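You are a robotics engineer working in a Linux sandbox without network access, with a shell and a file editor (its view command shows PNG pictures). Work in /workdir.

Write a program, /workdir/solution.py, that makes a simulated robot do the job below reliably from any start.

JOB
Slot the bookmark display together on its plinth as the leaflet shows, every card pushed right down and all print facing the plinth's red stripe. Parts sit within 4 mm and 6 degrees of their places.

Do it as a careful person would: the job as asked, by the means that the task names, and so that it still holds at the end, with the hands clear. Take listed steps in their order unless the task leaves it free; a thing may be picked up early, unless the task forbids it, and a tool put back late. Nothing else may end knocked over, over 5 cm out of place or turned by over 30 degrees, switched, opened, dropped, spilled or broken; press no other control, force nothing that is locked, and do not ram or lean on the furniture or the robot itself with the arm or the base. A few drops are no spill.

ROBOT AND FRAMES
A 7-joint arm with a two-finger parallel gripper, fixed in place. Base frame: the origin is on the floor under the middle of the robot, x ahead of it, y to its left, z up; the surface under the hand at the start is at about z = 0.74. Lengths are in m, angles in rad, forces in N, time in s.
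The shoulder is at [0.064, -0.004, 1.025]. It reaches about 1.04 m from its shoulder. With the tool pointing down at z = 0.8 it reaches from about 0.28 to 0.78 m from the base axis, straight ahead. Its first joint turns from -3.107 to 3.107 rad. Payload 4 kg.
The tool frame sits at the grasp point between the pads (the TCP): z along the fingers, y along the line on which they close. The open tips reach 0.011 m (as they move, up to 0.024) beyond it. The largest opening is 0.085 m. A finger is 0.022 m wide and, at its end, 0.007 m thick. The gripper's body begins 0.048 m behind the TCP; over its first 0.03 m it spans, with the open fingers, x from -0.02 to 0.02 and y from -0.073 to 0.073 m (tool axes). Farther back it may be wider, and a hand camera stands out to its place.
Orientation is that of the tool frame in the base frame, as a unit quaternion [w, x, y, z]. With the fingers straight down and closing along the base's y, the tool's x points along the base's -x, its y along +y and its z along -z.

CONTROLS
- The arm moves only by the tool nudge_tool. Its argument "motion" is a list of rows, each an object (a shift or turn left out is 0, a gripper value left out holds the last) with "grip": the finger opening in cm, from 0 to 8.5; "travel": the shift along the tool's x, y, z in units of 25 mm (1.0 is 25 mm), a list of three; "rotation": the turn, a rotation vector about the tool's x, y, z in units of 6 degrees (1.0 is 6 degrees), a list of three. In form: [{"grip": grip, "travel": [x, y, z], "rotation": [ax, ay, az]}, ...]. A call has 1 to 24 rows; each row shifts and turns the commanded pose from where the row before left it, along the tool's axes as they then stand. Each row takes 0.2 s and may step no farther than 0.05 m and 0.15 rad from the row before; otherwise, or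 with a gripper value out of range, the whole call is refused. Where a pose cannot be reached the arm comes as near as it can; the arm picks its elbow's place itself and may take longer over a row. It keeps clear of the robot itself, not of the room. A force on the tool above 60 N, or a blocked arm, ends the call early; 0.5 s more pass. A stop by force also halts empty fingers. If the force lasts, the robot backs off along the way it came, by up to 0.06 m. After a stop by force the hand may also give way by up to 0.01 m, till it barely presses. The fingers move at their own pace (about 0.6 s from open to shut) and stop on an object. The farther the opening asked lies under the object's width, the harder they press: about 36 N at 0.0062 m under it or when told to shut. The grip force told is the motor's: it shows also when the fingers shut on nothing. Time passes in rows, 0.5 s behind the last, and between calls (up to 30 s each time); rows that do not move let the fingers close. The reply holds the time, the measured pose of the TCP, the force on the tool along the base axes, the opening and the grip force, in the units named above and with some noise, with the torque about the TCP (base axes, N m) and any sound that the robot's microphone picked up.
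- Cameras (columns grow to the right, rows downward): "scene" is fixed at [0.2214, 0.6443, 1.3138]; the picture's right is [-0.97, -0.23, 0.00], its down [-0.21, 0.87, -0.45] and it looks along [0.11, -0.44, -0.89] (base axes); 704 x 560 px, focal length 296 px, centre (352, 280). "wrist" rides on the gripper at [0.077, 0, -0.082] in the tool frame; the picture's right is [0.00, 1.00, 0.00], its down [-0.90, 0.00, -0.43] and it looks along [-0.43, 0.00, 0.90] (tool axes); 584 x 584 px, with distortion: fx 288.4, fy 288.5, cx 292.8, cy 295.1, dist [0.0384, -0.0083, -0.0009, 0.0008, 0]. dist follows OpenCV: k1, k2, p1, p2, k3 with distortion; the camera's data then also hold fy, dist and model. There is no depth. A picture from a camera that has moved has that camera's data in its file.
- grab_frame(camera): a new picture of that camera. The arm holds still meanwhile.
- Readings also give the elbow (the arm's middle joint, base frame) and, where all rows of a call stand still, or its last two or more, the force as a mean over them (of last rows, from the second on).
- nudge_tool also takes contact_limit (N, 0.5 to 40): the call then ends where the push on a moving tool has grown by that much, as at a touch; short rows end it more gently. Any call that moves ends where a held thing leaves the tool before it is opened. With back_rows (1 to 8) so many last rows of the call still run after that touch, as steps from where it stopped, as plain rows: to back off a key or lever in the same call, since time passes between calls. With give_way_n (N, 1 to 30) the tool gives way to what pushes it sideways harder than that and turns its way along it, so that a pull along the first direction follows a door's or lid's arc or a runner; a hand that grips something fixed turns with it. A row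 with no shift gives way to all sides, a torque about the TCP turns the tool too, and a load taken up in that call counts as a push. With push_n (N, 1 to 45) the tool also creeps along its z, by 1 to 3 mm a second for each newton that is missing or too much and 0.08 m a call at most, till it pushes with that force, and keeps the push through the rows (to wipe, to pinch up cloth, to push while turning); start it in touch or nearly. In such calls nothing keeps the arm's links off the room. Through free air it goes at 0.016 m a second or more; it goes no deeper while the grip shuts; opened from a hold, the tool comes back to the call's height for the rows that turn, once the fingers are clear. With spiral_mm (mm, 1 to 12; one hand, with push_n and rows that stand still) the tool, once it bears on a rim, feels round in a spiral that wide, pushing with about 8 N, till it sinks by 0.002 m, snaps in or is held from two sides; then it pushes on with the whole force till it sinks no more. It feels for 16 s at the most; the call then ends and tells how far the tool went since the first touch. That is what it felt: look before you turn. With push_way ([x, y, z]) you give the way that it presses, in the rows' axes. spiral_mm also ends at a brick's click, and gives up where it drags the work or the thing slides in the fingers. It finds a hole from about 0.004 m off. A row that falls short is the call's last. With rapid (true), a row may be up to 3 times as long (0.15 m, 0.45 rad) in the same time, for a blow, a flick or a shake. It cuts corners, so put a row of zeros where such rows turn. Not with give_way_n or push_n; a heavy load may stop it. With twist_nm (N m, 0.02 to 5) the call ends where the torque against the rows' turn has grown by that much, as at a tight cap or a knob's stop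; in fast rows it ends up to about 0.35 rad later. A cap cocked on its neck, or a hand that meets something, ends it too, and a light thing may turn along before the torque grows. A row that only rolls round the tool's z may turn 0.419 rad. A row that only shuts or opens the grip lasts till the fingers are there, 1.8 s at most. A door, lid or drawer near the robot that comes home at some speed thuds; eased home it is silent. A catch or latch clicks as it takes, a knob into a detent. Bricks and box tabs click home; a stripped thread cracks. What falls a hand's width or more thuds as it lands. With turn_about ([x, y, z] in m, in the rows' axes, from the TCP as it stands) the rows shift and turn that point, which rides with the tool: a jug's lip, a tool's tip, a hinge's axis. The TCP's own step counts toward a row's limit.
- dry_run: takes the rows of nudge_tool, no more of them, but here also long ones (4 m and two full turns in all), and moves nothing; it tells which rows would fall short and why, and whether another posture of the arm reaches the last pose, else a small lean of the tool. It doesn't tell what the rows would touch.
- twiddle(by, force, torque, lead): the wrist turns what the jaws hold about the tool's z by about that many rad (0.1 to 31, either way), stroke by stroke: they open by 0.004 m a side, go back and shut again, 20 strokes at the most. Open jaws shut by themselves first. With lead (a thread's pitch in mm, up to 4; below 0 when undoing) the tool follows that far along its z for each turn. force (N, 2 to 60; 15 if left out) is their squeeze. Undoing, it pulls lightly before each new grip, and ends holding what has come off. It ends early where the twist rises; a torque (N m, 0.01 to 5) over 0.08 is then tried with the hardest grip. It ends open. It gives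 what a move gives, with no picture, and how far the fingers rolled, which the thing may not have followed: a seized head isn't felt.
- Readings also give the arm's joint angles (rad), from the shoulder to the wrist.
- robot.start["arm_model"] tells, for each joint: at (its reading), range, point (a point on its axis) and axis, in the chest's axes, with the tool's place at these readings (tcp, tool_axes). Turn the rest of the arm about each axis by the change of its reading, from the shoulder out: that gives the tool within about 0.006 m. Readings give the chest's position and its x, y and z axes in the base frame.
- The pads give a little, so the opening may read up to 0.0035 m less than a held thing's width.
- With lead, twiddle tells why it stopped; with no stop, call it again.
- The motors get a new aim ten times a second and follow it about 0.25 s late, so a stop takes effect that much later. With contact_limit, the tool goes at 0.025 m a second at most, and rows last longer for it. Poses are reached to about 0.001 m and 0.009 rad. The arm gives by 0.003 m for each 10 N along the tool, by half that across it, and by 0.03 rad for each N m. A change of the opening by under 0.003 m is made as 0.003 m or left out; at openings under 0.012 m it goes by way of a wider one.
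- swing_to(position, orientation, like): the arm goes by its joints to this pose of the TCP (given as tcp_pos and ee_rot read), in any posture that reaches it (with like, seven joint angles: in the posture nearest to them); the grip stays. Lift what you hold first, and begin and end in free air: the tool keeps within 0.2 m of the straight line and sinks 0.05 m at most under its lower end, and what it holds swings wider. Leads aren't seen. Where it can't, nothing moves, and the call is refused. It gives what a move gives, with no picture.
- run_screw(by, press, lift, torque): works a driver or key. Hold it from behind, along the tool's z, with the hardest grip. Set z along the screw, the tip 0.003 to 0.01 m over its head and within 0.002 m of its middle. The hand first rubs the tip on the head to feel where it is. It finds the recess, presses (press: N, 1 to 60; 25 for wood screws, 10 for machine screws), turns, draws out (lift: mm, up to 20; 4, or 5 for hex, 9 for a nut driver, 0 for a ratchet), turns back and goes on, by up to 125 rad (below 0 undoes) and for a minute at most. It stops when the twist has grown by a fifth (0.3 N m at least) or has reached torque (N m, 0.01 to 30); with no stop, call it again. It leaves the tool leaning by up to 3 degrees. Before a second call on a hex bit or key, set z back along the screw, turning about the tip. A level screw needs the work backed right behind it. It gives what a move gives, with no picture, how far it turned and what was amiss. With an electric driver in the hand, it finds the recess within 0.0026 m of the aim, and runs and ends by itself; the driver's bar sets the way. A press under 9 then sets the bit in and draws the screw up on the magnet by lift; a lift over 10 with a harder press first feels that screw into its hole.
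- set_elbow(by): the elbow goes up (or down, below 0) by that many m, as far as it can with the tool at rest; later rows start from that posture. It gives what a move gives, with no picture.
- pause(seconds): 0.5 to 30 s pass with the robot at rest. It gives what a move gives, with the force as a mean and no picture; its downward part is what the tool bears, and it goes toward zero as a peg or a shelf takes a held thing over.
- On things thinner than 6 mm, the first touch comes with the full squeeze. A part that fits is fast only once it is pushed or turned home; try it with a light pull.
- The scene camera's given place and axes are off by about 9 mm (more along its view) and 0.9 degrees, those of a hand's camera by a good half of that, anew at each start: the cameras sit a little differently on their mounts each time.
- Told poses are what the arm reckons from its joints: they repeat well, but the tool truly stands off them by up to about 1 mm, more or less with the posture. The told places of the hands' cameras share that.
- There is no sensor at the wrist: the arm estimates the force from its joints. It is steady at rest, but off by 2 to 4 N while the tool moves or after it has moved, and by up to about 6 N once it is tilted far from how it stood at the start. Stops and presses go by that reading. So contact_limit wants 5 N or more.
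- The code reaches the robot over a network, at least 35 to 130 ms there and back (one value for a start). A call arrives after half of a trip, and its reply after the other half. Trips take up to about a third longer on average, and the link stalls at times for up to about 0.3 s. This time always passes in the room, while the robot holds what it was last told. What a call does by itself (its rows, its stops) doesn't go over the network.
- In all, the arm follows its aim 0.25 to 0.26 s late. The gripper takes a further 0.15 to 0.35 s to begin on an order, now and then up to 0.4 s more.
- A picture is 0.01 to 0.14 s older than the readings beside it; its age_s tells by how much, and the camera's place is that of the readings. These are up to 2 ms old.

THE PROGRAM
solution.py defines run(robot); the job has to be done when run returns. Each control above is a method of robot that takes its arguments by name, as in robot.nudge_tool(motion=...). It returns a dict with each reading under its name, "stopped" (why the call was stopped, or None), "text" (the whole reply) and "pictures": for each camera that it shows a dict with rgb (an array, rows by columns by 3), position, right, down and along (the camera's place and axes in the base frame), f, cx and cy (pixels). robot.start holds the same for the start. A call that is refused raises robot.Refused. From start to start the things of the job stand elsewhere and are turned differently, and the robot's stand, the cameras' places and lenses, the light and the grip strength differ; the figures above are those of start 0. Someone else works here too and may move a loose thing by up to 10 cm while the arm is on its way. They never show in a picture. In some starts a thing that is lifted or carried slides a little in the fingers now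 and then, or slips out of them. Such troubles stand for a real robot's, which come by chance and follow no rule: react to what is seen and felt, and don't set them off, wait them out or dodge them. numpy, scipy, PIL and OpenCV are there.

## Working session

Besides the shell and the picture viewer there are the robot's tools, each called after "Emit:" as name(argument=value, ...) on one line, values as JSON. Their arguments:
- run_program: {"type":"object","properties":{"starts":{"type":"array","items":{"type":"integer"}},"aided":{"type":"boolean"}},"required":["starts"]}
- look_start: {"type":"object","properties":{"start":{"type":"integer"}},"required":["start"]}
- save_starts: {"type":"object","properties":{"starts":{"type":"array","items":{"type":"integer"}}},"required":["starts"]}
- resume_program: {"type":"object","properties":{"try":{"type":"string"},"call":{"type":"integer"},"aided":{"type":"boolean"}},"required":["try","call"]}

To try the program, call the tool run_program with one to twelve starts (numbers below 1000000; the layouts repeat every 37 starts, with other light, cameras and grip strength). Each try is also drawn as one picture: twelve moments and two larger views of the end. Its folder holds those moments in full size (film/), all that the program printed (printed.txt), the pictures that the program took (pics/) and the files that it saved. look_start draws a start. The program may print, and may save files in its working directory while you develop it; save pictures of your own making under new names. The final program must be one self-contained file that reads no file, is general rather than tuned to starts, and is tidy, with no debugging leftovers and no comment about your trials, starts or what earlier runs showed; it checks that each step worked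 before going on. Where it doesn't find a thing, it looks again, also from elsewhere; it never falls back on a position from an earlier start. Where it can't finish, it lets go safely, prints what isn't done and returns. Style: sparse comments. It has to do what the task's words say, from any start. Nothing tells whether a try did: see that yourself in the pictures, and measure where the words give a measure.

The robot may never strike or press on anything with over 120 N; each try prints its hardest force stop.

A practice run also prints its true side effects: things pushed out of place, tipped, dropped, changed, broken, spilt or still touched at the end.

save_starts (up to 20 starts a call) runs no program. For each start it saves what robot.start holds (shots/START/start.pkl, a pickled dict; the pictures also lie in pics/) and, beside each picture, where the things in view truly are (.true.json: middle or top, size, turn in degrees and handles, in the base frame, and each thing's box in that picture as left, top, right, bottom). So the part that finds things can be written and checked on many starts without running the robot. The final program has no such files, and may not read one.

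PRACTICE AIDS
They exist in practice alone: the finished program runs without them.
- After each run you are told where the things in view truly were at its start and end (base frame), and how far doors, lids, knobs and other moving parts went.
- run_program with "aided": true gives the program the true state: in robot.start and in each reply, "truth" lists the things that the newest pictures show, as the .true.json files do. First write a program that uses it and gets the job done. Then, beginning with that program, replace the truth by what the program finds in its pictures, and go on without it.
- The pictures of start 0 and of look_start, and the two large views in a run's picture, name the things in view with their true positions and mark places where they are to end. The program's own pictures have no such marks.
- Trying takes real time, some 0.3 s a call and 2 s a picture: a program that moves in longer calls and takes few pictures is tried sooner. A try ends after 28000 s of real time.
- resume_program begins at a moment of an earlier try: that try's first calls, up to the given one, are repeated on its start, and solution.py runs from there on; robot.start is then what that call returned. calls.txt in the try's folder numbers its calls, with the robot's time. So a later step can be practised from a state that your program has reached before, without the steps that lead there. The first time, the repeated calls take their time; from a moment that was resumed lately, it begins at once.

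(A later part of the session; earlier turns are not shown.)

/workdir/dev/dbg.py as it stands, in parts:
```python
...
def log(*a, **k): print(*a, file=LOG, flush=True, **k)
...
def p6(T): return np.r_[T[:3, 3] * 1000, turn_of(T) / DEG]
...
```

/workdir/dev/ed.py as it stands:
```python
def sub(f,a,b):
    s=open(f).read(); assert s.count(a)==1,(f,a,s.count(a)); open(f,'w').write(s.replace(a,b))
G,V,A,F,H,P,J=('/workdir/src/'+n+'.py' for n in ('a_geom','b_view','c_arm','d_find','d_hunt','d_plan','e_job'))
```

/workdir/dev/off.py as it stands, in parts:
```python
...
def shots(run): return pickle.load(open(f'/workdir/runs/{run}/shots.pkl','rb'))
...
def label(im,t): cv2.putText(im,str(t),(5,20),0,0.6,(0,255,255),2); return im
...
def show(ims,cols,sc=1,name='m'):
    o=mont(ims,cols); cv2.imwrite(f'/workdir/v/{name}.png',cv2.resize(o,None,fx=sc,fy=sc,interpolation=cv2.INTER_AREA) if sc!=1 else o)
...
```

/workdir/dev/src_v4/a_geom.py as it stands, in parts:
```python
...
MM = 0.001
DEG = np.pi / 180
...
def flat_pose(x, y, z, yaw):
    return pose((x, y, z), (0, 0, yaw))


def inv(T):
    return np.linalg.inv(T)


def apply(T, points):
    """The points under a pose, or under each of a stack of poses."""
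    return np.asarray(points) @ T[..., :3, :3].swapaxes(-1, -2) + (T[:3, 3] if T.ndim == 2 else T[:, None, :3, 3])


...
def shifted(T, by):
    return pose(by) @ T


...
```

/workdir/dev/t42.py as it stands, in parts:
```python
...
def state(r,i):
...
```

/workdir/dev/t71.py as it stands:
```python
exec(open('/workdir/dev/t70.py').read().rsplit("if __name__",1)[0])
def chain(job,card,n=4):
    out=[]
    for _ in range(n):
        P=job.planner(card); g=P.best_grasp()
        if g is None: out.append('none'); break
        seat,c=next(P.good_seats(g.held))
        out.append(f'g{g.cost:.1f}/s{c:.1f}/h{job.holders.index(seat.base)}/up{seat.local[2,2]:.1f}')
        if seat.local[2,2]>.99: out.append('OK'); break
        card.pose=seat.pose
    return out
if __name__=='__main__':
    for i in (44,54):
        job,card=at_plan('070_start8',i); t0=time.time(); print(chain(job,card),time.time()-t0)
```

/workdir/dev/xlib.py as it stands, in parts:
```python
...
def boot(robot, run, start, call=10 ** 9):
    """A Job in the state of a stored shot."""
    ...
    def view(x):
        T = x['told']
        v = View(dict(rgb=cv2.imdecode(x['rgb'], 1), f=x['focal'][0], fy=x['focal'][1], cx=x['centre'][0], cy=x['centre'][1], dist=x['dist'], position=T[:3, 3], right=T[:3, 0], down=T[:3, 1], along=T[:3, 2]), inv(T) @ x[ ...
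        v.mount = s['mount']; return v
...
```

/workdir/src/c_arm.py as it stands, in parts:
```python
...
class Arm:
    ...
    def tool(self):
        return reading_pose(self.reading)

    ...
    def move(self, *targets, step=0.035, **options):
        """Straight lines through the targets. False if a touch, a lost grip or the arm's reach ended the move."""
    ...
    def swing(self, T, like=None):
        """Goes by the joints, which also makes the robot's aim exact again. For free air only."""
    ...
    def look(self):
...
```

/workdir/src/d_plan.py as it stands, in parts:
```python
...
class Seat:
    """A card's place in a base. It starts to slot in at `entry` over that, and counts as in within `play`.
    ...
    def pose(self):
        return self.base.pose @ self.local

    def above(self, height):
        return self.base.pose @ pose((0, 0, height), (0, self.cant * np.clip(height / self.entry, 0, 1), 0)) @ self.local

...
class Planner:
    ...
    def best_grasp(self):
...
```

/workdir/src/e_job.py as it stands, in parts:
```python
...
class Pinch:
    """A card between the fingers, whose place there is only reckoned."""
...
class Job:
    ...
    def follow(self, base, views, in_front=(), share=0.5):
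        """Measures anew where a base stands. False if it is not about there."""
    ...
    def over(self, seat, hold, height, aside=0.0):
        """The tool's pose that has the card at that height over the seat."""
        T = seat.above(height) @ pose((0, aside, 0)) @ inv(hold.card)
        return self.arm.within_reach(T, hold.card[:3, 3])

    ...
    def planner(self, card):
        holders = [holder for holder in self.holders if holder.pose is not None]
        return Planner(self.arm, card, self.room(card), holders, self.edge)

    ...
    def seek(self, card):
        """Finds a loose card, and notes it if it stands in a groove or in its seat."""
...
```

Emit:
run_program(starts=[3,7,9,12,15,16,18,20,25,33,34,35], aided=true)

```text
start 3: the program ran to its end; ended at 830 s after 481 calls; force stops 0; side effects: none; picture: runs/076_start3/film.png
truly, at the start (base frame, m): display plinth middle [0.35, 0.445, 0.746], turned 50.0 degrees; yellow tier card middle [0.442, 0.215, 0.781], turned -53.0 degrees; orange tier card middle [0.481, 0.244, 0.793], turned -53.0 degrees; red tier card middle [0.519, 0.273, 0.804], turned -53.0 degrees; header card middle [0.557, 0.302, 0.818], turned -53.0 degrees; side card middle [0.234, 0.575, 0.809], turned -31.0 degrees; side card middle [0.139, 0.631, 0.809], turned -31.0 degrees; divider card middle [0.181, 0.594, 0.813], turned -31.0 degrees; grooved card holder middle [0.186, 0.603, 0.753], turned 59.0 degrees; grooved card holder middle [0.5, 0.258, 0.753], turned -53.0 degrees
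truly, at the end (base frame, m): display plinth middle [0.35, 0.445, 0.746], turned 48.0 degrees; yellow tier card middle [0.386, 0.413, 0.787], turned 48.0 degrees; orange tier card middle [0.357, 0.439, 0.799], turned 48.0 degrees; red tier card middle [0.329, 0.464, 0.81], turned 48.0 degrees; header card middle [0.557, 0.301, 0.818], turned -54.0 degrees; side card middle [0.392, 0.491, 0.804], turned 48.0 degrees; side card middle [0.309, 0.399, 0.804], turned 48.0 degrees; divider card middle [0.358, 0.438, 0.819], turned 48.0 degrees; grooved card holder middle [0.5, 0.258, 0.753], turned -54.0 degrees; grooved card holder middle [0.19, 0.604, 0.753], turned 55.0 degrees; bookmark display leaflet middle [0.605, 0.617, 0.873], turned -37.0 degrees
  feel side card 1
DROP divider ['carry', 'fetch', 'place'] t 309.9 [0.3094, 0.4739, 1.0301] call 160
  plan cost 9.1 open 0.017 pitch 42 at [-72.9 -13.7  26.4] 34s
  no tap divider call 224
  no tap divider call 255
  no tap divider call 286
  no tap divider call 317
  no tap divider call 348
  no tap divider call 379
  no insert divider call 379
  stand divider calls 186-382 204s base None 
  stop ['look_round', 'seek', 'place'] None call 383
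  plan cost 4.5 open 0.017 pitch -24 at [ 10.3   7.9 139.2] 5s
  no tap divider call 447
  stand divider calls 413-455 51s base 1 
Not done: (test ends here) recovered. Still to slot in: divider, header.
t 830.2 calls 480

start 7: the program ran to its end; ended at 525 s after 253 calls; force stops 0; side effects: none; picture: runs/076_start7/film.png
truly, at the start (base frame, m): display plinth middle [0.373, 0.488, 0.746], turned -13.0 degrees; yellow tier card middle [0.475, 0.285, 0.781], turned -70.0 degrees; orange tier card middle [0.52, 0.301, 0.793], turned -70.0 degrees; red tier card middle [0.566, 0.318, 0.804], turned -70.0 degrees; header card middle [0.611, 0.334, 0.818], turned -70.0 degrees; side card middle [0.222, 0.596, 0.809], turned -77.0 degrees; side card middle [0.198, 0.704, 0.809], turned -77.0 degrees; divider card middle [0.2, 0.648, 0.813], turned -77.0 degrees
truly, at the end (base frame, m): display plinth middle [0.373, 0.488, 0.746], turned -13.0 degrees; yellow tier card middle [0.362, 0.442, 0.787], turned -14.0 degrees; orange tier card middle [0.52, 0.301, 0.793], turned -70.0 degrees; red tier card middle [0.566, 0.318, 0.804], turned -70.0 degrees; header card middle [0.611, 0.334, 0.818], turned -70.0 degrees; side card middle [0.433, 0.474, 0.804], turned -14.0 degrees; side card middle [0.313, 0.503, 0.804], turned -14.0 degrees; divider card middle [0.2, 0.648, 0.813], turned -77.0 degrees; grooved card holder middle [0.543, 0.31, 0.753], turned -70.0 degrees; grooved card holder middle [0.21, 0.65, 0.753], turned 13.0 degrees; bookmark display leaflet middle [0.632, 0.57, 0.873], turned -43.0 degrees
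DROP yellow tier ['carry', 'fetch', 'place'] t 180.2 [0.4562, 0.3325, 0.9721] call 84
  plan cost 6.9 open 0.014 pitch -33 at [90.5 11.2 29.2] 80s
  no tap yellow tier call 149
  no tap yellow tier call 180
  stand yellow tier calls 111-188 92s base None 
  plan cost 1.1 open 0.013 pitch 0 at [-8.8  0.  73.4] 24s
  stand yellow tier calls 213-227 21s base 2 
Not done: (test ends here) recovered. Still to slot in: yellow tier, orange tier, red tier, divider, header.
t 524.6 calls 252

start 9: the program ran to its end; ended at 260 s after 82 calls; force stops 0; side effects: none; picture: runs/076_start9/film.png
truly, at the start (base frame, m): display plinth middle [0.312, 0.345, 0.746], turned 61.0 degrees; yellow tier card middle [0.475, 0.216, 0.781], turned -42.0 degrees; orange tier card middle [0.507, 0.252, 0.793], turned -42.0 degrees; red tier card middle [0.538, 0.287, 0.804], turned -42.0 degrees; header card middle [0.57, 0.323, 0.818], turned -42.0 degrees; side card middle [0.25, 0.563, 0.809], turned -18.0 degrees; side card middle [0.146, 0.598, 0.809], turned -18.0 degrees; divider card middle [0.195, 0.571, 0.813], turned -18.0 degrees; grooved card holder middle [0.523, 0.269, 0.753], turned -42.0 degrees; bookmark display leaflet middle [0.562, 0.561, 0.873], turned -49.0 degrees
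truly, at the end (base frame, m): display plinth middle [0.312, 0.344, 0.746], turned 62.0 degrees; yellow tier card middle [0.475, 0.216, 0.781], turned -42.0 degrees; orange tier card middle [0.507, 0.252, 0.793], turned -42.0 degrees; red tier card middle [0.538, 0.287, 0.804], turned -42.0 degrees; header card middle [0.57, 0.323, 0.818], turned -42.0 degrees; side card middle [0.339, 0.525, 0.744], turned -169.0 degrees; side card middle [0.145, 0.598, 0.809], turned -19.0 degrees; divider card middle [0.194, 0.571, 0.813], turned -19.0 degrees; grooved card holder middle [0.523, 0.269, 0.753], turned -42.0 degrees; grooved card holder middle [0.197, 0.581, 0.753], turned 71.0 degrees; bookmark display leaflet middle [0.562, 0.561, 0.873], turned -49.0 degrees
DROP side card 1 ['watch', 'sight', 'insert'] t 104.3 [0.3296, 0.392, 0.9422] call 37
  plan none 13s
  slide side card 1 calls 54-66 52s base None 
  plan none 3s
  slide side card 1 calls 81-81 0s base None 
Not done: the side card 1 lies where the fingers can't get round it. Still to slot in: side card 1, side card 2, yellow tier, orange tier, red tier, divider, header.
t 259.5 calls 82

start 12: the program ran to its end; ended at 391 s after 173 calls; force stops 0; side effects: none; picture: runs/076_start12/film.png
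truly, at the start (base frame, m): display plinth middle [0.411, 0.418, 0.746], turned -148.0 degrees; yellow tier card middle [0.576, 0.221, 0.781], turned -24.0 degrees; orange tier card middle [0.596, 0.265, 0.793], turned -24.0 degrees; red tier card middle [0.616, 0.309, 0.804], turned -24.0 degrees; header card middle [0.636, 0.352, 0.818], turned -24.0 degrees; side card middle [0.279, 0.501, 0.809], turned -57.0 degrees; side card middle [0.219, 0.593, 0.809], turned -57.0 degrees; divider card middle [0.241, 0.542, 0.813], turned -57.0 degrees; grooved card holder middle [0.606, 0.287, 0.753], turned -24.0 degrees
truly, at the end (base frame, m): display plinth middle [0.412, 0.418, 0.746], turned -148.0 degrees; yellow tier card middle [0.386, 0.459, 0.787], turned -148.0 degrees; orange tier card middle [0.407, 0.426, 0.799], turned -148.0 degrees; red tier card middle [0.612, 0.363, 0.804], turned 13.0 degrees; header card middle [0.601, 0.41, 0.818], turned 13.0 degrees; side card middle [0.359, 0.385, 0.804], turned -148.0 degrees; side card middle [0.464, 0.452, 0.804], turned -148.0 degrees; divider card middle [0.241, 0.541, 0.813], turned -57.0 degrees; grooved card holder middle [0.249, 0.546, 0.753], turned 33.0 degrees; bookmark display leaflet middle [0.636, 0.663, 0.873], turned -53.0 degrees; grooved card holder middle [0.611, 0.339, 0.753], turned 13.0 degrees
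DROP orange tier ['carry', 'fetch', 'place'] t 235.2 [0.5909, 0.2712, 0.994] call 110
  plan cost 10.6 open 0.028 pitch 42 at [-80.  -13.8  47.7] 52s
  stand orange tier calls 136-147 16s base 1 
Not done: (test ends here) recovered. Still to slot in: orange tier, red tier, divider, header.
t 391.4 calls 173

start 15: the program ran to its end; ended at 735 s after 336 calls; force stops 0; side effects: none; picture: runs/076_start15/film.png
truly, at the start (base frame, m): display plinth middle [0.459, 0.368, 0.746], turned -122.0 degrees; yellow tier card middle [0.515, 0.101, 0.781], turned -27.0 degrees; orange tier card middle [0.537, 0.144, 0.793], turned -27.0 degrees; red tier card middle [0.559, 0.186, 0.804], turned -27.0 degrees; header card middle [0.58, 0.229, 0.818], turned -27.0 degrees; side card middle [0.357, 0.537, 0.809], turned -36.0 degrees; side card middle [0.268, 0.601, 0.809], turned -36.0 degrees; divider card middle [0.307, 0.561, 0.813], turned -36.0 degrees; grooved card holder middle [0.548, 0.165, 0.753], turned -27.0 degrees; bookmark display leaflet middle [0.65, 0.551, 0.873], turned -52.0 degrees; grooved card holder middle [0.313, 0.569, 0.753], turned 54.0 degrees
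truly, at the end (base frame, m): display plinth middle [0.459, 0.368, 0.746], turned -122.0 degrees; yellow tier card middle [0.418, 0.393, 0.787], turned -121.0 degrees; orange tier card middle [0.452, 0.372, 0.799], turned -121.0 degrees; red tier card middle [0.484, 0.352, 0.81], turned -121.0 degrees; header card middle [0.501, 0.342, 0.88], turned -121.0 degrees; side card middle [0.427, 0.315, 0.804], turned -121.0 degrees; side card middle [0.492, 0.421, 0.804], turned -121.0 degrees; divider card middle [0.451, 0.373, 0.819], turned -121.0 degrees; grooved card holder middle [0.315, 0.569, 0.753], turned 55.0 degrees; bookmark display leaflet middle [0.651, 0.551, 0.873], turned -52.0 degrees; grooved card holder middle [0.547, 0.164, 0.753], turned -27.0 degrees
DROP header ['carry', 'fetch', 'place'] t 365.8 [0.5447, 0.2945, 1.0276] call 184
  plan cost 5.8 open 0.02 pitch 33 at [ 84.5 -10.6  88.4] 30s
  stand header calls 210-225 23s base None 
  plan cost 0.1 open 0.013 pitch 0 at [-14.4   0.  139.6] 14s
  stop ['rescue', 'place', 'place_once'] None call 243
  plan cost 0.3 open 0.013 pitch 0 at [ 13.    0.  139.8] 12s
  no tap header call 302
  stand header calls 268-310 48s base 1 
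Not done: (test ends here) recovered. Still to slot in: header.
t 735.2 calls 335

start 16: the program ran to its end; ended at 374 s after 176 calls; force stops 0; side effects: none; picture: runs/076_start16/film.png
truly, at the start (base frame, m): display plinth middle [0.427, 0.398, 0.746], turned -34.0 degrees; yellow tier card middle [0.498, 0.204, 0.781], turned -66.0 degrees; orange tier card middle [0.542, 0.223, 0.793], turned -66.0 degrees; red tier card middle [0.586, 0.242, 0.804], turned -66.0 degrees; header card middle [0.63, 0.262, 0.818], turned -66.0 degrees; side card middle [0.261, 0.555, 0.809], turned -35.0 degrees; side card middle [0.171, 0.618, 0.809], turned -35.0 degrees; divider card middle [0.211, 0.578, 0.813], turned -35.0 degrees; grooved card holder middle [0.564, 0.233, 0.753], turned -66.0 degrees; bookmark display leaflet middle [0.623, 0.513, 0.873], turned -47.0 degrees
truly, at the end (base frame, m): display plinth middle [0.426, 0.397, 0.746], turned -34.0 degrees; yellow tier card middle [0.4, 0.358, 0.787], turned -35.0 degrees; orange tier card middle [0.421, 0.39, 0.799], turned -35.0 degrees; red tier card middle [0.588, 0.242, 0.804], turned -68.0 degrees; header card middle [0.632, 0.26, 0.818], turned -68.0 degrees; side card middle [0.478, 0.362, 0.804], turned -34.0 degrees; side card middle [0.375, 0.432, 0.804], turned -34.0 degrees; divider card middle [0.21, 0.578, 0.813], turned -35.0 degrees; grooved card holder middle [0.566, 0.233, 0.753], turned -68.0 degrees; bookmark display leaflet middle [0.623, 0.513, 0.873], turned -47.0 degrees; grooved card holder middle [0.216, 0.586, 0.753], turned 55.0 degrees
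DROP orange tier ['carry', 'fetch', 'place'] t 210.4 [0.5332, 0.2467, 0.9952] call 108
  plan cost 6.3 open 0.015 pitch 12 at [81.8 -3.3 47.5] 31s
  stand orange tier calls 134-151 22s base 2 
Not done: (test ends here) recovered. Still to slot in: orange tier, red tier, divider, header.
t 374.4 calls 176

start 18: the program ran to its end; ended at 992 s after 406 calls; force stops 0; side effects: none; picture: runs/076_start18/film.png
truly, at the start (base frame, m): display plinth middle [0.344, 0.482, 0.746], turned -143.0 degrees; yellow tier card middle [0.406, 0.283, 0.781], turned -43.0 degrees; orange tier card middle [0.439, 0.318, 0.793], turned -43.0 degrees; red tier card middle [0.471, 0.354, 0.804], turned -43.0 degrees; header card middle [0.504, 0.389, 0.818], turned -43.0 degrees; side card middle [0.241, 0.609, 0.809], turned -67.0 degrees; side card middle [0.198, 0.71, 0.809], turned -67.0 degrees; divider card middle [0.21, 0.656, 0.813], turned -67.0 degrees; grooved card holder middle [0.22, 0.66, 0.753], turned 23.0 degrees
truly, at the end (base frame, m): display plinth middle [0.323, 0.465, 0.746], turned -144.0 degrees; yellow tier card middle [0.406, 0.283, 0.781], turned -43.0 degrees; orange tier card middle [0.439, 0.318, 0.793], turned -43.0 degrees; red tier card middle [0.471, 0.354, 0.804], turned -43.0 degrees; header card middle [0.504, 0.389, 0.818], turned -43.0 degrees; side card middle [0.273, 0.429, 0.804], turned -144.0 degrees; side card middle [0.198, 0.708, 0.809], turned -66.0 degrees; divider card middle [0.212, 0.654, 0.813], turned -66.0 degrees; grooved card holder middle [0.221, 0.658, 0.753], turned 24.0 degrees; grooved card holder middle [0.455, 0.336, 0.753], turned -43.0 degrees
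DROP side card 1 ['carry', 'fetch', 'place'] t 100.5 [0.3161, 0.4493, 0.9983] call 37
  plan none 17s
  slide side card 1 calls 53-63 56s base None 
  plan none 12s
  slide side card 1 calls 78-86 53s base None 
  plan none 7s
  slide side card 1 calls 101-115 60s base None 
  plan cost 6.9 open 0.017 pitch 42 at [ 73.9 -13.7  28. ] 7s
  no tap side card 1 call 178
  no tap side card 1 call 209
  no tap side card 1 call 240
  no tap side card 1 call 271
  stand side card 1 calls 140-297 170s base None 
  stop ['look_round', 'seek', 'place'] None call 298
  plan cost 0.0 open 0.013 pitch 0 at [58.6  0.  28. ] 6s
  stand side card 1 calls 328-339 18s base None 
  plan cost 0.9 open 0.013 pitch 0 at [60.2  0.  74.2] 4s
  stand side card 1 calls 364-375 24s base 1 
Not done: (test ends here) recovered. Still to slot in: side card 1, side card 2, yellow tier, orange tier, red tier, divider, header.
t 991.7 calls 405

start 20: the program ran to its end; ended at 316 s after 147 calls; force stops 0; side effects: none; picture: runs/076_start20/film.png
truly, at the start (base frame, m): display plinth middle [0.298, 0.393, 0.746], turned -43.0 degrees; yellow tier card middle [0.463, 0.213, 0.781], turned -52.0 degrees; orange tier card middle [0.501, 0.242, 0.793], turned -52.0 degrees; red tier card middle [0.539, 0.272, 0.804], turned -52.0 degrees; header card middle [0.577, 0.301, 0.818], turned -52.0 degrees; side card middle [0.163, 0.443, 0.809], turned -45.0 degrees; side card middle [0.086, 0.521, 0.809], turned -45.0 degrees; divider card middle [0.118, 0.475, 0.813], turned -45.0 degrees; grooved card holder middle [0.125, 0.482, 0.753], turned 45.0 degrees; grooved card holder middle [0.52, 0.257, 0.753], turned -52.0 degrees; bookmark display leaflet middle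 [0.496, 0.662, 0.873], turned -56.0 degrees
truly, at the end (base frame, m): display plinth middle [0.298, 0.392, 0.746], turned -44.0 degrees; yellow tier card middle [0.265, 0.358, 0.787], turned -43.0 degrees; orange tier card middle [0.504, 0.244, 0.793], turned -53.0 degrees; red tier card middle [0.542, 0.273, 0.804], turned -53.0 degrees; header card middle [0.581, 0.302, 0.818], turned -53.0 degrees; side card middle [0.343, 0.35, 0.804], turned -44.0 degrees; side card middle [0.253, 0.436, 0.804], turned -44.0 degrees; divider card middle [0.118, 0.474, 0.813], turned -46.0 degrees; grooved card holder middle [0.125, 0.481, 0.753], turned 44.0 degrees; grooved card holder middle [0.523, 0.259, 0.753], turned -53.0 degrees
DROP yellow tier ['carry', 'fetch', 'place'] t 173.0 [0.4642, 0.2128, 0.9717] call 84
  plan cost 9.0 open 0.015 pitch 24 at [90.  -9.7 46.7] 55s
  stand yellow tier calls 111-122 15s base 2 
Not done: (test ends here) recovered. Still to slot in: yellow tier, orange tier, red tier, divider, header.
t 316.3 calls 147

start 25: the program ran to its end; ended at 517 s after 232 calls; force stops 0; side effects: none; picture: runs/076_start25/film.png
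truly, at the start (base frame, m): display plinth middle [0.447, 0.286, 0.746], turned 34.0 degrees; yellow tier card middle [0.519, 0.115, 0.781], turned -75.0 degrees; orange tier card middle [0.566, 0.127, 0.793], turned -75.0 degrees; red tier card middle [0.612, 0.139, 0.804], turned -75.0 degrees; header card middle [0.659, 0.152, 0.818], turned -75.0 degrees; side card middle [0.337, 0.5, 0.809], turned -15.0 degrees; side card middle [0.231, 0.529, 0.809], turned -15.0 degrees; divider card middle [0.281, 0.505, 0.813], turned -15.0 degrees; grooved card holder middle [0.589, 0.133, 0.753], turned -75.0 degrees
truly, at the end (base frame, m): display plinth middle [0.447, 0.286, 0.746], turned 35.0 degrees; yellow tier card middle [0.474, 0.248, 0.787], turned 35.0 degrees; orange tier card middle [0.452, 0.28, 0.799], turned 35.0 degrees; red tier card middle [0.43, 0.311, 0.81], turned 35.0 degrees; header card middle [0.66, 0.152, 0.818], turned -75.0 degrees; side card middle [0.498, 0.322, 0.804], turned 35.0 degrees; side card middle [0.396, 0.252, 0.804], turned 35.0 degrees; divider card middle [0.453, 0.279, 0.819], turned 35.0 degrees; grooved card holder middle [0.591, 0.134, 0.753], turned -75.0 degrees; grooved card holder middle [0.284, 0.515, 0.753], turned 75.0 degrees; bookmark display leaflet middle [0.516, 0.589, 0.873], turned -43.0 degrees
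DROP divider ['carry', 'fetch', 'place'] t 318.4 [0.4066, 0.3452, 1.03] call 157
  stop ['look_round', 'seek', 'place'] None call 166
  plan cost 4.2 open 0.021 pitch 24 at [-57.6  -6.4  86.7] 7s
  stop ['stand', 'rescue', 'place'] None call 194
  stand divider calls 193-204 20s base 2 
Not done: (test ends here) recovered. Still to slot in: divider, header.
t 517.1 calls 230

start 33: the program ran to its end; ended at 750 s after 383 calls; force stops 0; side effects: none; picture: runs/076_start33/film.png
truly, at the start (base frame, m): display plinth middle [0.395, 0.381, 0.746], turned -31.0 degrees; yellow tier card middle [0.529, 0.188, 0.781], turned -36.0 degrees; orange tier card middle [0.557, 0.227, 0.793], turned -36.0 degrees; red tier card middle [0.585, 0.266, 0.804], turned -36.0 degrees; header card middle [0.613, 0.305, 0.818], turned -36.0 degrees; side card middle [0.227, 0.508, 0.809], turned -74.0 degrees; side card middle [0.197, 0.614, 0.809], turned -74.0 degrees; divider card middle [0.202, 0.559, 0.813], turned -74.0 degrees; grooved card holder middle [0.571, 0.246, 0.753], turned -36.0 degrees
truly, at the end (base frame, m): display plinth middle [0.395, 0.381, 0.746], turned -31.0 degrees; yellow tier card middle [0.529, 0.188, 0.781], turned -36.0 degrees; orange tier card middle [0.557, 0.227, 0.793], turned -36.0 degrees; red tier card middle [0.585, 0.266, 0.804], turned -36.0 degrees; header card middle [0.613, 0.305, 0.818], turned -36.0 degrees; side card middle [0.449, 0.349, 0.804], turned -31.0 degrees; side card middle [0.195, 0.609, 0.809], turned -73.0 degrees; divider card middle [0.202, 0.554, 0.813], turned -73.0 degrees; grooved card holder middle [0.211, 0.556, 0.753], turned 17.0 degrees; grooved card holder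 middle [0.571, 0.246, 0.753], turned -36.0 degrees; bookmark display leaflet middle [0.621, 0.587, 0.873], turned -44.0 degrees
DROP side card 1 ['watch', 'sight', 'insert'] t 106.7 [0.4397, 0.3636, 0.96] call 38
  plan cost 0.3 open 0.013 pitch 0 at [ 9.3  0.  80.1] 13s
  no tap side card 1 call 121
  no tap side card 1 call 152
  no tap side card 1 call 183
  no tap side card 1 call 214
  no tap side card 1 call 245
  no tap side card 1 call 276
  no insert side card 1 call 276
  stand side card 1 calls 83-279 199s base None 
  plan cost 7.5 open 0.029 pitch -52 at [16.8 18.2 92.7] 5s
  no tap side card 1 call 342
  stand side card 1 calls 304-356 72s base 1 
Not done: (test ends here) recovered. Still to slot in: side card 1, side card 2, yellow tier, orange tier, red tier, divider, header.
t 749.5 calls 381

start 34: the program did not end by itself; ended at 135 s after 53 calls; force stops 0; side effects: none; picture: runs/076_start34/film.png
truly, at the start (base frame, m): display plinth middle [0.279, 0.36, 0.746], turned 144.0 degrees; yellow tier card middle [0.45, 0.262, 0.781], turned -49.0 degrees; orange tier card middle [0.486, 0.294, 0.793], turned -49.0 degrees; red tier card middle [0.522, 0.325, 0.804], turned -49.0 degrees; header card middle [0.558, 0.357, 0.818], turned -49.0 degrees; side card middle [0.158, 0.524, 0.809], turned -50.0 degrees; side card middle [0.088, 0.608, 0.809], turned -50.0 degrees; divider card middle [0.115, 0.56, 0.813], turned -50.0 degrees; grooved card holder middle [0.123, 0.566, 0.753], turned 40.0 degrees
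truly, at the end (base frame, m): display plinth middle [0.279, 0.36, 0.746], turned 144.0 degrees; yellow tier card middle [0.45, 0.262, 0.781], turned -49.0 degrees; orange tier card middle [0.486, 0.294, 0.793], turned -49.0 degrees; red tier card middle [0.522, 0.325, 0.804], turned -49.0 degrees; header card middle [0.558, 0.357, 0.818], turned -49.0 degrees; side card middle [0.249, 0.471, 0.753], turned -36.0 degrees; side card middle [0.088, 0.608, 0.809], turned -50.0 degrees; divider card middle [0.116, 0.559, 0.813], turned -50.0 degrees; grooved card holder middle [0.504, 0.31, 0.753], turned -49.0 degrees; grooved card holder middle [0.123, 0.566, 0.753], turned 40.0 degrees; bookmark display leaflet middle [0.4, 0.66, 0.873], turned -28.0 degrees
DROP side card 1 ['carry', 'fetch', 'place'] t 100.2 [0.1894, 0.4927, 0.9975] call 37

start 35: the program ran to its end; ended at 389 s after 165 calls; force stops 0; side effects: none; picture: runs/076_start35/film.png
truly, at the start (base frame, m): display plinth middle [0.419, 0.408, 0.746], turned 165.0 degrees; yellow tier card middle [0.548, 0.149, 0.781], turned -36.0 degrees; orange tier card middle [0.577, 0.188, 0.793], turned -36.0 degrees; red tier card middle [0.605, 0.227, 0.804], turned -36.0 degrees; header card middle [0.633, 0.266, 0.818], turned -36.0 degrees; side card middle [0.245, 0.46, 0.809], turned -45.0 degrees; side card middle [0.166, 0.537, 0.809], turned -45.0 degrees; divider card middle [0.199, 0.491, 0.813], turned -45.0 degrees; grooved card holder middle [0.591, 0.207, 0.753], turned -36.0 degrees; bookmark display leaflet middle [0.687, 0.537, 0.873], turned -39.0 degrees; grooved card holder middle [0.206, 0.499, 0.753], turned 45.0 degrees
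truly, at the end (base frame, m): display plinth middle [0.419, 0.408, 0.746], turned 165.0 degrees; yellow tier card middle [0.548, 0.149, 0.781], turned -36.0 degrees; orange tier card middle [0.577, 0.188, 0.793], turned -36.0 degrees; red tier card middle [0.605, 0.227, 0.804], turned -36.0 degrees; header card middle [0.633, 0.266, 0.818], turned -36.0 degrees; side card middle [0.359, 0.424, 0.804], turned 165.0 degrees; side card middle [0.166, 0.537, 0.809], turned -44.0 degrees; divider card middle [0.199, 0.491, 0.813], turned -44.0 degrees; grooved card holder middle [0.206, 0.499, 0.753], turned 46.0 degrees
DROP side card 1 ['carry', 'fetch', 'place'] t 98.4 [0.3367, 0.4332, 0.9989] call 35
  plan cost 0.1 open 0.013 pitch 0 at [ 1.9  0.  75.8] 16s
DROP side card 1 ['rescue', 'place', 'place_once'] t 194.3 [0.3233, 0.4379, 0.9033] call 61
  stop ['look_round', 'seek', 'place'] None call 71
  plan cost 0.3 open 0.013 pitch 0 at [ 9.3  0.  80.1] 20s
  no tap side card 1 call 126
  stand side card 1 calls 92-137 50s base 1 
Not done: (test ends here) recovered. Still to slot in: side card 1, side card 2, yellow tier, orange tier, red tier, divider, header.
t 389.3 calls 163
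```

```bash
cd /workdir; cat runs/076_start34/printed.txt | tail -5; tail -5 runs/076_start34/log.txt | cut -c1-200; ls runs/076_start34; free -m; cat /sys/fs/cgroup/memory.max /sys/fs/cgroup/memory.events 2>/dev/null; dmesg 2>/dev/null | tail -3; grep -A40 "^-- stand" runs/076_start33/log.txt | grep -v "swing like" | cut -c1-110 | head -36
```

```text
DROP side card 1 ['carry', 'fetch', 'place'] t 100.2 [0.1894, 0.4927, 0.9975] call 37
    fit plinth 2 0.94 2698 [-0.1 -0.1  0.2  0.   0.  -0.1] true[ 1.1 -0.2 -0.2] yaw 0.2 tilt 0/0
    fit groove 5 0.89 5232 [ 0.  -1.1 -1.  -0.   0.  -0.1] 
    fit groove 8 0.84 5247 [-0.  -0.2 -1.  -0.   0.  -0. ] 
    fit leaflet 1 0.89 1465 [ 0.1 -1.1  0.1 -0.  -0.  -0.1] 
  take_stock -> None
calls.txt
film
film.png
log.txt
pics
printed.txt
solution.py
               total        used        free      shared  buff/cache   available
Mem:            3984         332        3498          13         378        3652
Swap:              0           0           0
-- stand
  refused swing_to ['stand', 'rescue'] it found no way there; nothing moved
{'position': [0.24464071704294515, 0.5119040986111645, 1.081], 'orientation': [np.float64(0.07488548719455598)
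    nudge_tool 1 12 tcp [0.2439, 0.512, 0.8835] F [-1.8, 0.4, -0.6] o 0.0041 STOP stopped in row 1: the force 
[31] watch<sight<insert t=352.6 call=92
    fit groove 5 0.68 881 [ 0.8  0.8 -1.1 -0.  -0.   0.2] 
  sight -> True
    nudge_tool 11 6 tcp [0.2421, 0.518, 0.8826] F [0.1, -0.1, 0.5] o 0.0041 STOP stopped in row 3: the force o
    gap 50.2 F [ 0.1 -0.1  0.5]
    nudge_tool 11 6 tcp [0.242, 0.5177, 0.8823] F [-1.1, -0.1, -0.1] o 0.0041 STOP stopped in row 3: the force
    gap 49.1 F [-1.1 -0.1 -0.1]
    nudge_tool 11 6 tcp [0.2413, 0.5196, 0.8817] F [-0.6, 0.8, 1.0] o 0.0041 STOP stopped in row 3: the force 
    gap 47.3 F [-0.6  0.8  1. ]
    nudge_tool 11 6 tcp [0.2418, 0.5181, 0.8815] F [-0.9, 0.7, 1.1] o 0.0041 STOP stopped in row 2: the force 
    gap 46.7 F [-0.9  0.7  1.1]
    nudge_tool 11 6 tcp [0.2413, 0.5195, 0.8815] F [-1.3, 0.0, 0.5] o 0.0041 STOP stopped in row 2: the force 
    gap 46.2 F [-1.3  0.   0.5]
    nudge_tool 11 6 tcp [0.2416, 0.5171, 0.8809] F [-1.2, -0.3, -1.1] o 0.0041 STOP stopped in row 3: the forc
    gap 44.4 F [-1.2 -0.3 -1.1]
    nudge_tool 11 6 tcp [0.2419, 0.5203, 0.8806] F [-0.8, -0.1, -1.0] o 0.0041 STOP stopped in row 3: the forc
    gap 43.6 F [-0.8 -0.1 -1. ]
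    nudge_tool 11 6 tcp [0.2433, 0.5168, 0.8806] F [-0.7, 0.1, -1.2] o 0.0041 STOP stopped in row 3: the force
    gap 44.3 F [-0.7  0.1 -1.2]
    nudge_tool 11 6 tcp [0.242, 0.5208, 0.8805] F [-1.2, -1.3, -1.5] o 0.0041 STOP stopped in row 3: the force
    gap 45.0 F [-1.2 -1.3 -1.5]
  tap -> False
[32] watch<sight<insert t=381.5 call=123
    fit groove 5 0.75 939 [ 0.9  0.4 -1.1 -0.  -0.   0.1] 
  sight -> True
    nudge_tool 11 6 tcp [0.2454, 0.5192, 0.8803] F [-1.7, -0.4, -0.2] o 0.0041 STOP stopped in row 3: the forc
    gap 47.4 F [-1.7 -0.4 -0.2]
    nudge_tool 11 6 tcp [0.2453, 0.5189, 0.8801] F [-2.2, -0.5, -0.2] o 0.0041 STOP stopped in row 2: the forc
    gap 46.7 F [-2.2 -0.5 -0.2]
    nudge_tool 11 6 tcp [0.2459, 0.5204, 0.8798] F [-2.7, -0.2, -0.2] o 0.0041 STOP stopped in row 3: the forc
    gap 46.1 F [-2.7 -0.2 -0.2]
    nudge_tool 11 6 tcp [0.2463, 0.5187, 0.88] F [-2.1, -0.4, -0.9] o 0.0041 STOP stopped in row 3: the force 
```

```bash
cd /workdir; cat > /tmp/t.py <<'EOF'
exec(open('/workdir/dev/t71.py').read().rsplit("if __name__",1)[0])
import resource,re
job,card,S=state('073_start8',18); job.edge=S[18]['edge']
vs=[view(S[i]) for i in range(12,19)]
job.look_round=lambda c: vs[:3]; job.wide_views=lambda: vs[3:]
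print('rss',resource.getrusage(0).ru_maxrss/1e3); job.seek(card); print('rss',resource.getrusage(0).ru_maxrss/1e3)
job.planner(card).best_grasp(); print('rss',resource.getrusage(0).ru_maxrss/1e3)
ims=[]
for r in (3,7,12,15,16,18,20,25,33,35):
    r=f'076_start{r}'; S=shots(r); L=open(f'runs/{r}/log.txt').read()
    for part in L.split('-- stand')[1:]:
        part=part.split('  stand ')[0]
        idx=[int(i) for i in re.findall(r'\[(\d+)\] watch',part)]; gaps=[round(float(g)) for g in re.findall(r'gap (\S+)',part)]
        s=S[idx[0]]; k=s['card'].split()[0]
        t=min((t for t in s['truth'] if t['name'].startswith(k)),key=lambda t:np.linalg.norm(t['centre']-s['tool'][:3,3]))
        h=min(s['holders'],key=lambda h:np.linalg.norm(h[:2,3]-t['centre'][:2]))
        print(r,idx[0],k,'tool',(apply(inv(s['tool']),t['centre'])*1000).round(1),'holder',(apply(inv(h),t['centre'])*1000).round(1),t.get('tilt'),'lean',round(np.degrees(np.arccos(-s['tool'][2,2]))),len(gaps),gaps[:4],gaps[-2:])
        if len(gaps)>12: ims.append(label(bgr(view(s)),f'{r} {idx[0]}'))
show(ims,4,0.62)
EOF
python3 /tmp/t.py
```

```text
rss 165.264
rss 587.764
rss 587.764
076_start3 62 divider tool [-42.4  -0.6  72.8] holder [ -5.4 -54.5  85. ] 93 lean 5 54 [26, 26, 26, 26] [24, 24]
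076_start3 79 divider tool [42.6  0.4 65.9] holder [  5.6 -55.1 101. ] 5 lean 13 10 [19, 28, 26, 24] [21, 12]
076_start7 37 yellow tool [ 6.1 -0.2 95. ] holder [ -7.3 -55.5 113. ] 95 lean 5 19 [24, 24, 23, 22] [20, 0]
076_start7 48 yellow tool [19.8  0.5 34.9] holder [ -2.1 -73.2  70. ] 5 lean 10 2 [29, 2] [29, 2]
076_start12 45 orange tool [-56.2   0.9  74.7] holder [  9.8 -53.9  99. ] 6 lean 55 1 [-3] [-3]
076_start15 69 header tool [-37.4  -0.3  82.5] holder [-14.9 -72.7 112. ] 95 lean 10 1 [5] [5]
076_start15 85 header tool [-5.7  0.3 67.7] holder [  5.1 -55.5 108. ] 5 lean 10 10 [28, 26, 24, 22] [22, 7]
076_start16 45 orange tool [22.1 -0.4 78.9] holder [ -4.1 -72.9  84. ] 4 lean 70 3 [20, 20, 0] [20, 0]
076_start18 49 side tool [-24.5   3.1  82.6] holder [-35.3 -58.   95. ] 95 lean 5 43 [24, 24, 23, 22] [20, 0]
076_start18 65 side tool [24.6  0.2 57.5] holder [-35.  -55.3  98. ] 95 lean 5 1 [0] [0]
076_start18 74 side tool [-26.9   0.5  57.3] holder [  4.  -54.8 100. ] 5 lean 40 1 [-1] [-1]
076_start20 37 yellow tool [37.4 -0.9 88.8] holder [ -6.8 -72.8  71. ] 3 lean 55 1 [0] [0]
076_start25 64 divider tool [15.6 -0.6 50.9] holder [  4.7 -71.3 102. ] 5 lean 43 1 [3] [3]
076_start33 31 side tool [27.5  0.1 46.6] holder [ -2.  -54.3  87. ] 5 lean 9 54 [50, 49, 47, 47] [40, 41]
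076_start33 45 side tool [17.7  0.8 53.7] holder [ -6.4 -54.4 100. ] 3 lean 4 12 [23, 22, 22, 22] [22, 1]
076_start35 29 side tool [15.4 -0.3 23.1] holder [  6.  -55.2 101. ] 5 lean 9 11 [19, 24, 24, 22] [24, 0]
```

View /workdir/v/m.png

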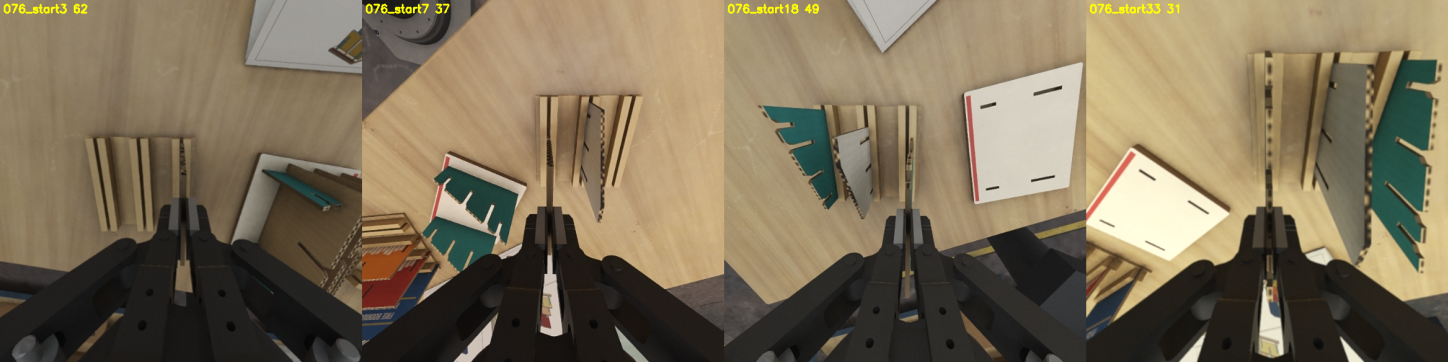

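```bash
cd /workdir; cat > dev/e21.py <<'EOF'


def run(robot):
    import json
    best = None
    for r, i in json.load(open('/workdir/dev/stands.json')):
        t = [float(l.split('t=')[1].split()[0]) for l in open(f'/workdir/runs/{r}/log.txt') if l.startswith(f'[{i}]')][0]
        if abs(t - robot.start['time']) < 0.6: best = r
    job = boot(robot, best, int(best.split('start')[1])); arm = job.arm
    holder = min(job.holders, key=lambda h: np.linalg.norm(h.pose[:2, 3] - arm.tool[:2, 3]))
    across = min(holder.grooves, key=lambda a: abs(a - (inv(holder.pose) @ arm.tool)[1, 3]))
    options = []
    for cant in (5 * DEG, -5 * DEG):
        seat = Seat(holder, flat_pose(0, across, 0, 0), 0.026, 0.012, 6, cant)
        held = inv(arm.tool) @ seat.above(0.036); f = held[2, :3]; lean = np.arctan2(f[0], -f[2])
        options.append((abs(lean) < 1.5 * DEG, np.sign(lean) == np.sign(cant), cant, seat, held))
    *_, seat, held = max(options, key=lambda o: o[:3]); hold = Pinch(held)
    print(best, 'cant', seat.cant / DEG)
    def gap(): return seat.gap(arm.tool @ hold.card)
    def down(a): arm.move(job.over(seat, hold, -0.02, a), contact_limit=6, step=0.005); return gap()
    def zig(a, amp, sink, n):
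        arm.move(job.over(seat, hold, 0.031, a)); out = [down(a)]
        if out[-1] > 0.012:
            A, w = arm.aim, seat.pose[:3, 1]
            arm.move(*(shifted(A, w * amp * MM * (-1) ** i * (i < n) + (0, 0, -sink * MM * i)) for i in range(n + 1)), step=0.003, contact_limit=12)
            out.append(gap())
            out.append(down(a))
        return out
    def alt(a):
        out = []
        for s in np.array([0, 0, -0.6, 0.6, 0.6, -0.6, -1.2, 1.2, 1.2, -1.2, -1.8, 1.8, 1.8, -1.8]) * MM:
            arm.move(job.over(seat, hold, 0.033, a + s)); out.append(down(a + s))
            if out[-1] < 0.012: break
            arm.move(job.over(seat, hold, 0.033, a + s)); seat.cant *= -1
        return out
    for name, f in eval(open('/workdir/dev/modes.txt').read(), locals()):
        for a in (1.2, -1.2, 0.6, -2):
            t0 = arm.reading['time']; P0 = holder.pose
            out = f(a * MM)
            arm.move(job.over(seat, hold, 0.036, a * MM))
            view = arm.look(); job.follow(holder, [view])
            print(name, a, [round(g * 1000) for g in out], f"{arm.reading['time'] - t0:.0f}s", p6(inv(P0) @ holder.pose)[[1, 5]])
            arm.swing(job.over(seat, hold, 0.036))
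EOF
cat > dev/modes.txt <<'EOF'
[('zig', lambda a: zig(a, 3.5, 0.5, 8)), ('alt', alt)]
EOF
echo '[["076_start15",85],["076_start35",29],["076_start3",62],["076_start18",49],["076_start7",37]]' > dev/stands.json; ./mk dev/xlib.py dev/e21.py
python3 - <<'EOF'
import json
for r,i in json.load(open('/workdir/dev/stands.json')):
    t=[float(l.split('t=')[1].split()[0]) for l in open(f'/workdir/runs/{r}/log.txt') if l.startswith(f'[{i}]')][0]
    print(r,t,[l.strip() for l in open(f'/workdir/runs/{r}/calls.txt') if abs(float(l.split()[1])-t)<0.3])
EOF
```

```text
076_start15 659.6 ['272 659.6 s nudge_tool', '273 659.7 s grab_frame']
076_start35 296.7 ['96 296.7 s nudge_tool', '97 296.8 s grab_frame']
076_start3 413.6 ['194 413.6 s nudge_tool', '195 413.6 s grab_frame']
076_start18 512.6 ['148 512.6 s nudge_tool', '149 512.8 s grab_frame']
076_start7 299.4 ['119 299.4 s nudge_tool', '120 299.5 s grab_frame']
```

Emit:
resume_program(try="076_start7", call=119)

```text
start 7: the program ran to its end; ended at 488 s after 150 calls; force stops 0; side effects: cd front is still touched; picture: runs/077_start7/film.png
truly, at the start (base frame, m): display plinth middle [0.373, 0.488, 0.746], turned -13.0 degrees; yellow tier card middle [0.475, 0.285, 0.781], turned -70.0 degrees; orange tier card middle [0.52, 0.301, 0.793], turned -70.0 degrees; red tier card middle [0.566, 0.318, 0.804], turned -70.0 degrees; header card middle [0.611, 0.334, 0.818], turned -70.0 degrees; side card middle [0.222, 0.596, 0.809], turned -77.0 degrees; side card middle [0.198, 0.704, 0.809], turned -77.0 degrees; divider card middle [0.2, 0.648, 0.813], turned -77.0 degrees
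truly, at the end (base frame, m): display plinth middle [0.373, 0.488, 0.746], turned -13.0 degrees; yellow tier card middle [0.211, 0.593, 0.86], turned 167.0 degrees; orange tier card middle [0.521, 0.301, 0.793], turned -70.0 degrees; red tier card middle [0.566, 0.318, 0.804], turned -70.0 degrees; header card middle [0.611, 0.334, 0.818], turned -70.0 degrees; side card middle [0.433, 0.474, 0.804], turned -13.0 degrees; side card middle [0.313, 0.503, 0.804], turned -14.0 degrees; divider card middle [0.2, 0.648, 0.813], turned -77.0 degrees; grooved card holder middle [0.21, 0.65, 0.753], turned 13.0 degrees; bookmark display leaflet middle [0.632, 0.57, 0.873], turned -43.0 degrees
076_start7 cant -5.0
zig 1.2 [27, 27, 25] 12s [ 0.7 -0. ]
zig -1.2 [26, 20, 2] 12s [-0.7 -0.1]
zig 0.6 [25, 21, 3] 11s [0.2 0. ]
zig -2 [27, 26, 24] 10s [ 0. -0.]
alt 1.2 [25, 27, 26, 4] 14s [-0.2  0.1]
alt -1.2 [26, 27, 26, 27, 26, 27, 26, 27, 26, 27, 26, 26, 26, 27] 50s [ 0.4 -0. ]
alt 0.6 [26, 26, 26, 2] 16s [0. 0.]
alt -2 [24, 27, 24, 27, 25, 26, 25, 26, 26, 26, 26, 25, 27, 25] 52s [0. 0.]
```

Emit:
resume_program(try="076_start15", call=272)

```text
start 15: the program ran to its end; ended at 854 s after 169 calls; force stops 0; side effects: cd header is still touched; picture: runs/078_start15/film.png
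truly, at the start (base frame, m): display plinth middle [0.459, 0.368, 0.746], turned -122.0 degrees; yellow tier card middle [0.515, 0.101, 0.781], turned -27.0 degrees; orange tier card middle [0.537, 0.144, 0.793], turned -27.0 degrees; red tier card middle [0.559, 0.186, 0.804], turned -27.0 degrees; header card middle [0.58, 0.229, 0.818], turned -27.0 degrees; side card middle [0.357, 0.537, 0.809], turned -36.0 degrees; side card middle [0.268, 0.601, 0.809], turned -36.0 degrees; divider card middle [0.307, 0.561, 0.813], turned -36.0 degrees; grooved card holder middle [0.548, 0.165, 0.753], turned -27.0 degrees; bookmark display leaflet middle [0.65, 0.551, 0.873], turned -52.0 degrees; grooved card holder middle [0.313, 0.569, 0.753], turned 54.0 degrees
truly, at the end (base frame, m): display plinth middle [0.459, 0.368, 0.746], turned -122.0 degrees; yellow tier card middle [0.418, 0.393, 0.787], turned -121.0 degrees; orange tier card middle [0.452, 0.372, 0.799], turned -121.0 degrees; red tier card middle [0.484, 0.352, 0.81], turned -121.0 degrees; header card middle [0.39, 0.558, 0.856], turned -114.0 degrees; side card middle [0.427, 0.315, 0.804], turned -122.0 degrees; side card middle [0.492, 0.421, 0.804], turned -121.0 degrees; divider card middle [0.451, 0.373, 0.819], turned -121.0 degrees; grooved card holder middle [0.342, 0.585, 0.753], turned 66.0 degrees; bookmark display leaflet middle [0.651, 0.551, 0.873], turned -52.0 degrees
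076_start15 cant 5.0
zig 1.2 [26, 22, 0] 12s [1.3 0.3]
zig -1.2 [26, 22, -1] 11s [-1.9  0.1]
zig 0.6 [-1] 4s [0.1 0.1]
zig -2 [24, 20, -2] 11s [-2.4  0.1]
alt 1.2 [25, 30, 24, 28, 27, 25, 26, 25, 28, 24, 29, 25, 28, 25] 46s [-2.7  2.6]
alt -1.2 [25, 18, 26, 26, 25, 27, 27, 26, 25, 26, 26, 27, 26, 25] 47s [-6.9  4.8]
alt 0.6 [1] 4s [0.2 0.4]
alt -2 [25, 18, 26, 26, 26, 26, 25, 26, 25, 26, 24, 28, 24, 29] 47s [-6.   3.3]
```

Emit:
resume_program(try="076_start35", call=96)

```text
start 35: the program ran to its end; ended at 545 s after 212 calls; force stops 0; side effects: cd side0 is still touched; picture: runs/079_start35/film.png
truly, at the start (base frame, m): display plinth middle [0.419, 0.408, 0.746], turned 165.0 degrees; yellow tier card middle [0.548, 0.149, 0.781], turned -36.0 degrees; orange tier card middle [0.577, 0.188, 0.793], turned -36.0 degrees; red tier card middle [0.605, 0.227, 0.804], turned -36.0 degrees; header card middle [0.633, 0.266, 0.818], turned -36.0 degrees; side card middle [0.245, 0.46, 0.809], turned -45.0 degrees; side card middle [0.166, 0.537, 0.809], turned -45.0 degrees; divider card middle [0.199, 0.491, 0.813], turned -45.0 degrees; grooved card holder middle [0.591, 0.207, 0.753], turned -36.0 degrees; bookmark display leaflet middle [0.687, 0.537, 0.873], turned -39.0 degrees; grooved card holder middle [0.206, 0.499, 0.753], turned 45.0 degrees
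truly, at the end (base frame, m): display plinth middle [0.419, 0.408, 0.746], turned 165.0 degrees; yellow tier card middle [0.548, 0.149, 0.781], turned -36.0 degrees; side card middle [0.256, 0.467, 0.849], turned -41.0 degrees; side card middle [0.17, 0.535, 0.809], turned -42.0 degrees; divider card middle [0.206, 0.493, 0.813], turned -42.0 degrees; grooved card holder middle [0.214, 0.502, 0.753], turned 48.0 degrees; bookmark display leaflet middle [0.687, 0.537, 0.873], turned -39.0 degrees; grooved card holder middle [0.591, 0.207, 0.753], turned -36.0 degrees
076_start35 cant 5.0
zig 1.2 [26, 21, 13] 12s [0.5 1. ]
zig -1.2 [26, 21, 21] 10s [-1.3  0.5]
zig 0.6 [27, 22, 2] 11s [1.2 0.3]
zig -2 [26, 22, 20] 10s [-2.4  0.7]
alt 1.2 [27, 26, 26, 27, 26, 25, 28, 22, 27, 22, 27, 23, 27, 22] 47s [-0.5  0.1]
alt -1.2 [28, 21, 28, 22, 28, 22, 28, 22, 16, 22, 28, 22, 27, 22] 48s [-0.1  0.2]
alt 0.6 [28, 22, 16, 22, 28, 22, 15, 22, 28, 21, 27, 22, 27, 22] 49s [-1.1 -0.2]
alt -2 [28, 22, 26, 22, 28, 21, 28, 21, 28, 22, 28, 21, 27, 22] 48s [-0.1  0.2]
```

```bash
cd /workdir; python3 - <<'EOF'
exec(open('/workdir/dev/ed.py').read())
sub('/workdir/dev/e21.py','''    def alt(a):''','''    def wig(a, amp, yaw, push, sink):
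        arm.move(job.over(seat, hold, 0.031, a)); out = [down(a)]
        for k in range(4):
            if out[-1] < 0.012: break
            A, G = arm.aim, seat.pose
            A = shifted(A, G[:3, 1] * ((job.over(seat, hold, 0.02, a) - A)[:3, 3] @ G[:3, 1]))
            stops = [G @ pose((0, amp * MM * np.sin(4 * u), -sink * MM * u / 2 / np.pi), (0, 0, yaw * DEG * np.sin(3 * u))) @ inv(G) @ A for u in np.arange(1, 25) * np.pi / 12]
            if push:
                arm.move(*stops, push_n=push, push_way=(-A[2, :3]).tolist()); arm.aim = arm.tool
            else:
                arm.move(*stops, contact_limit=15)
            out.append(gap()); out.append(down(a))
        return out
    def alt(a):''')
sub('/workdir/dev/e21.py','(1.2, -1.2, 0.6, -2)','(1.2, -1.2, 2, -2)')
EOF
cat > dev/modes.txt <<'EOF'
[('pos', lambda a: wig(a, 3.5, 2, 0, 3)), ('push', lambda a: wig(a, 3.5, 2, 3, 0))]
EOF
./mk dev/xlib.py dev/e21.py
```

```text
(no output)
```

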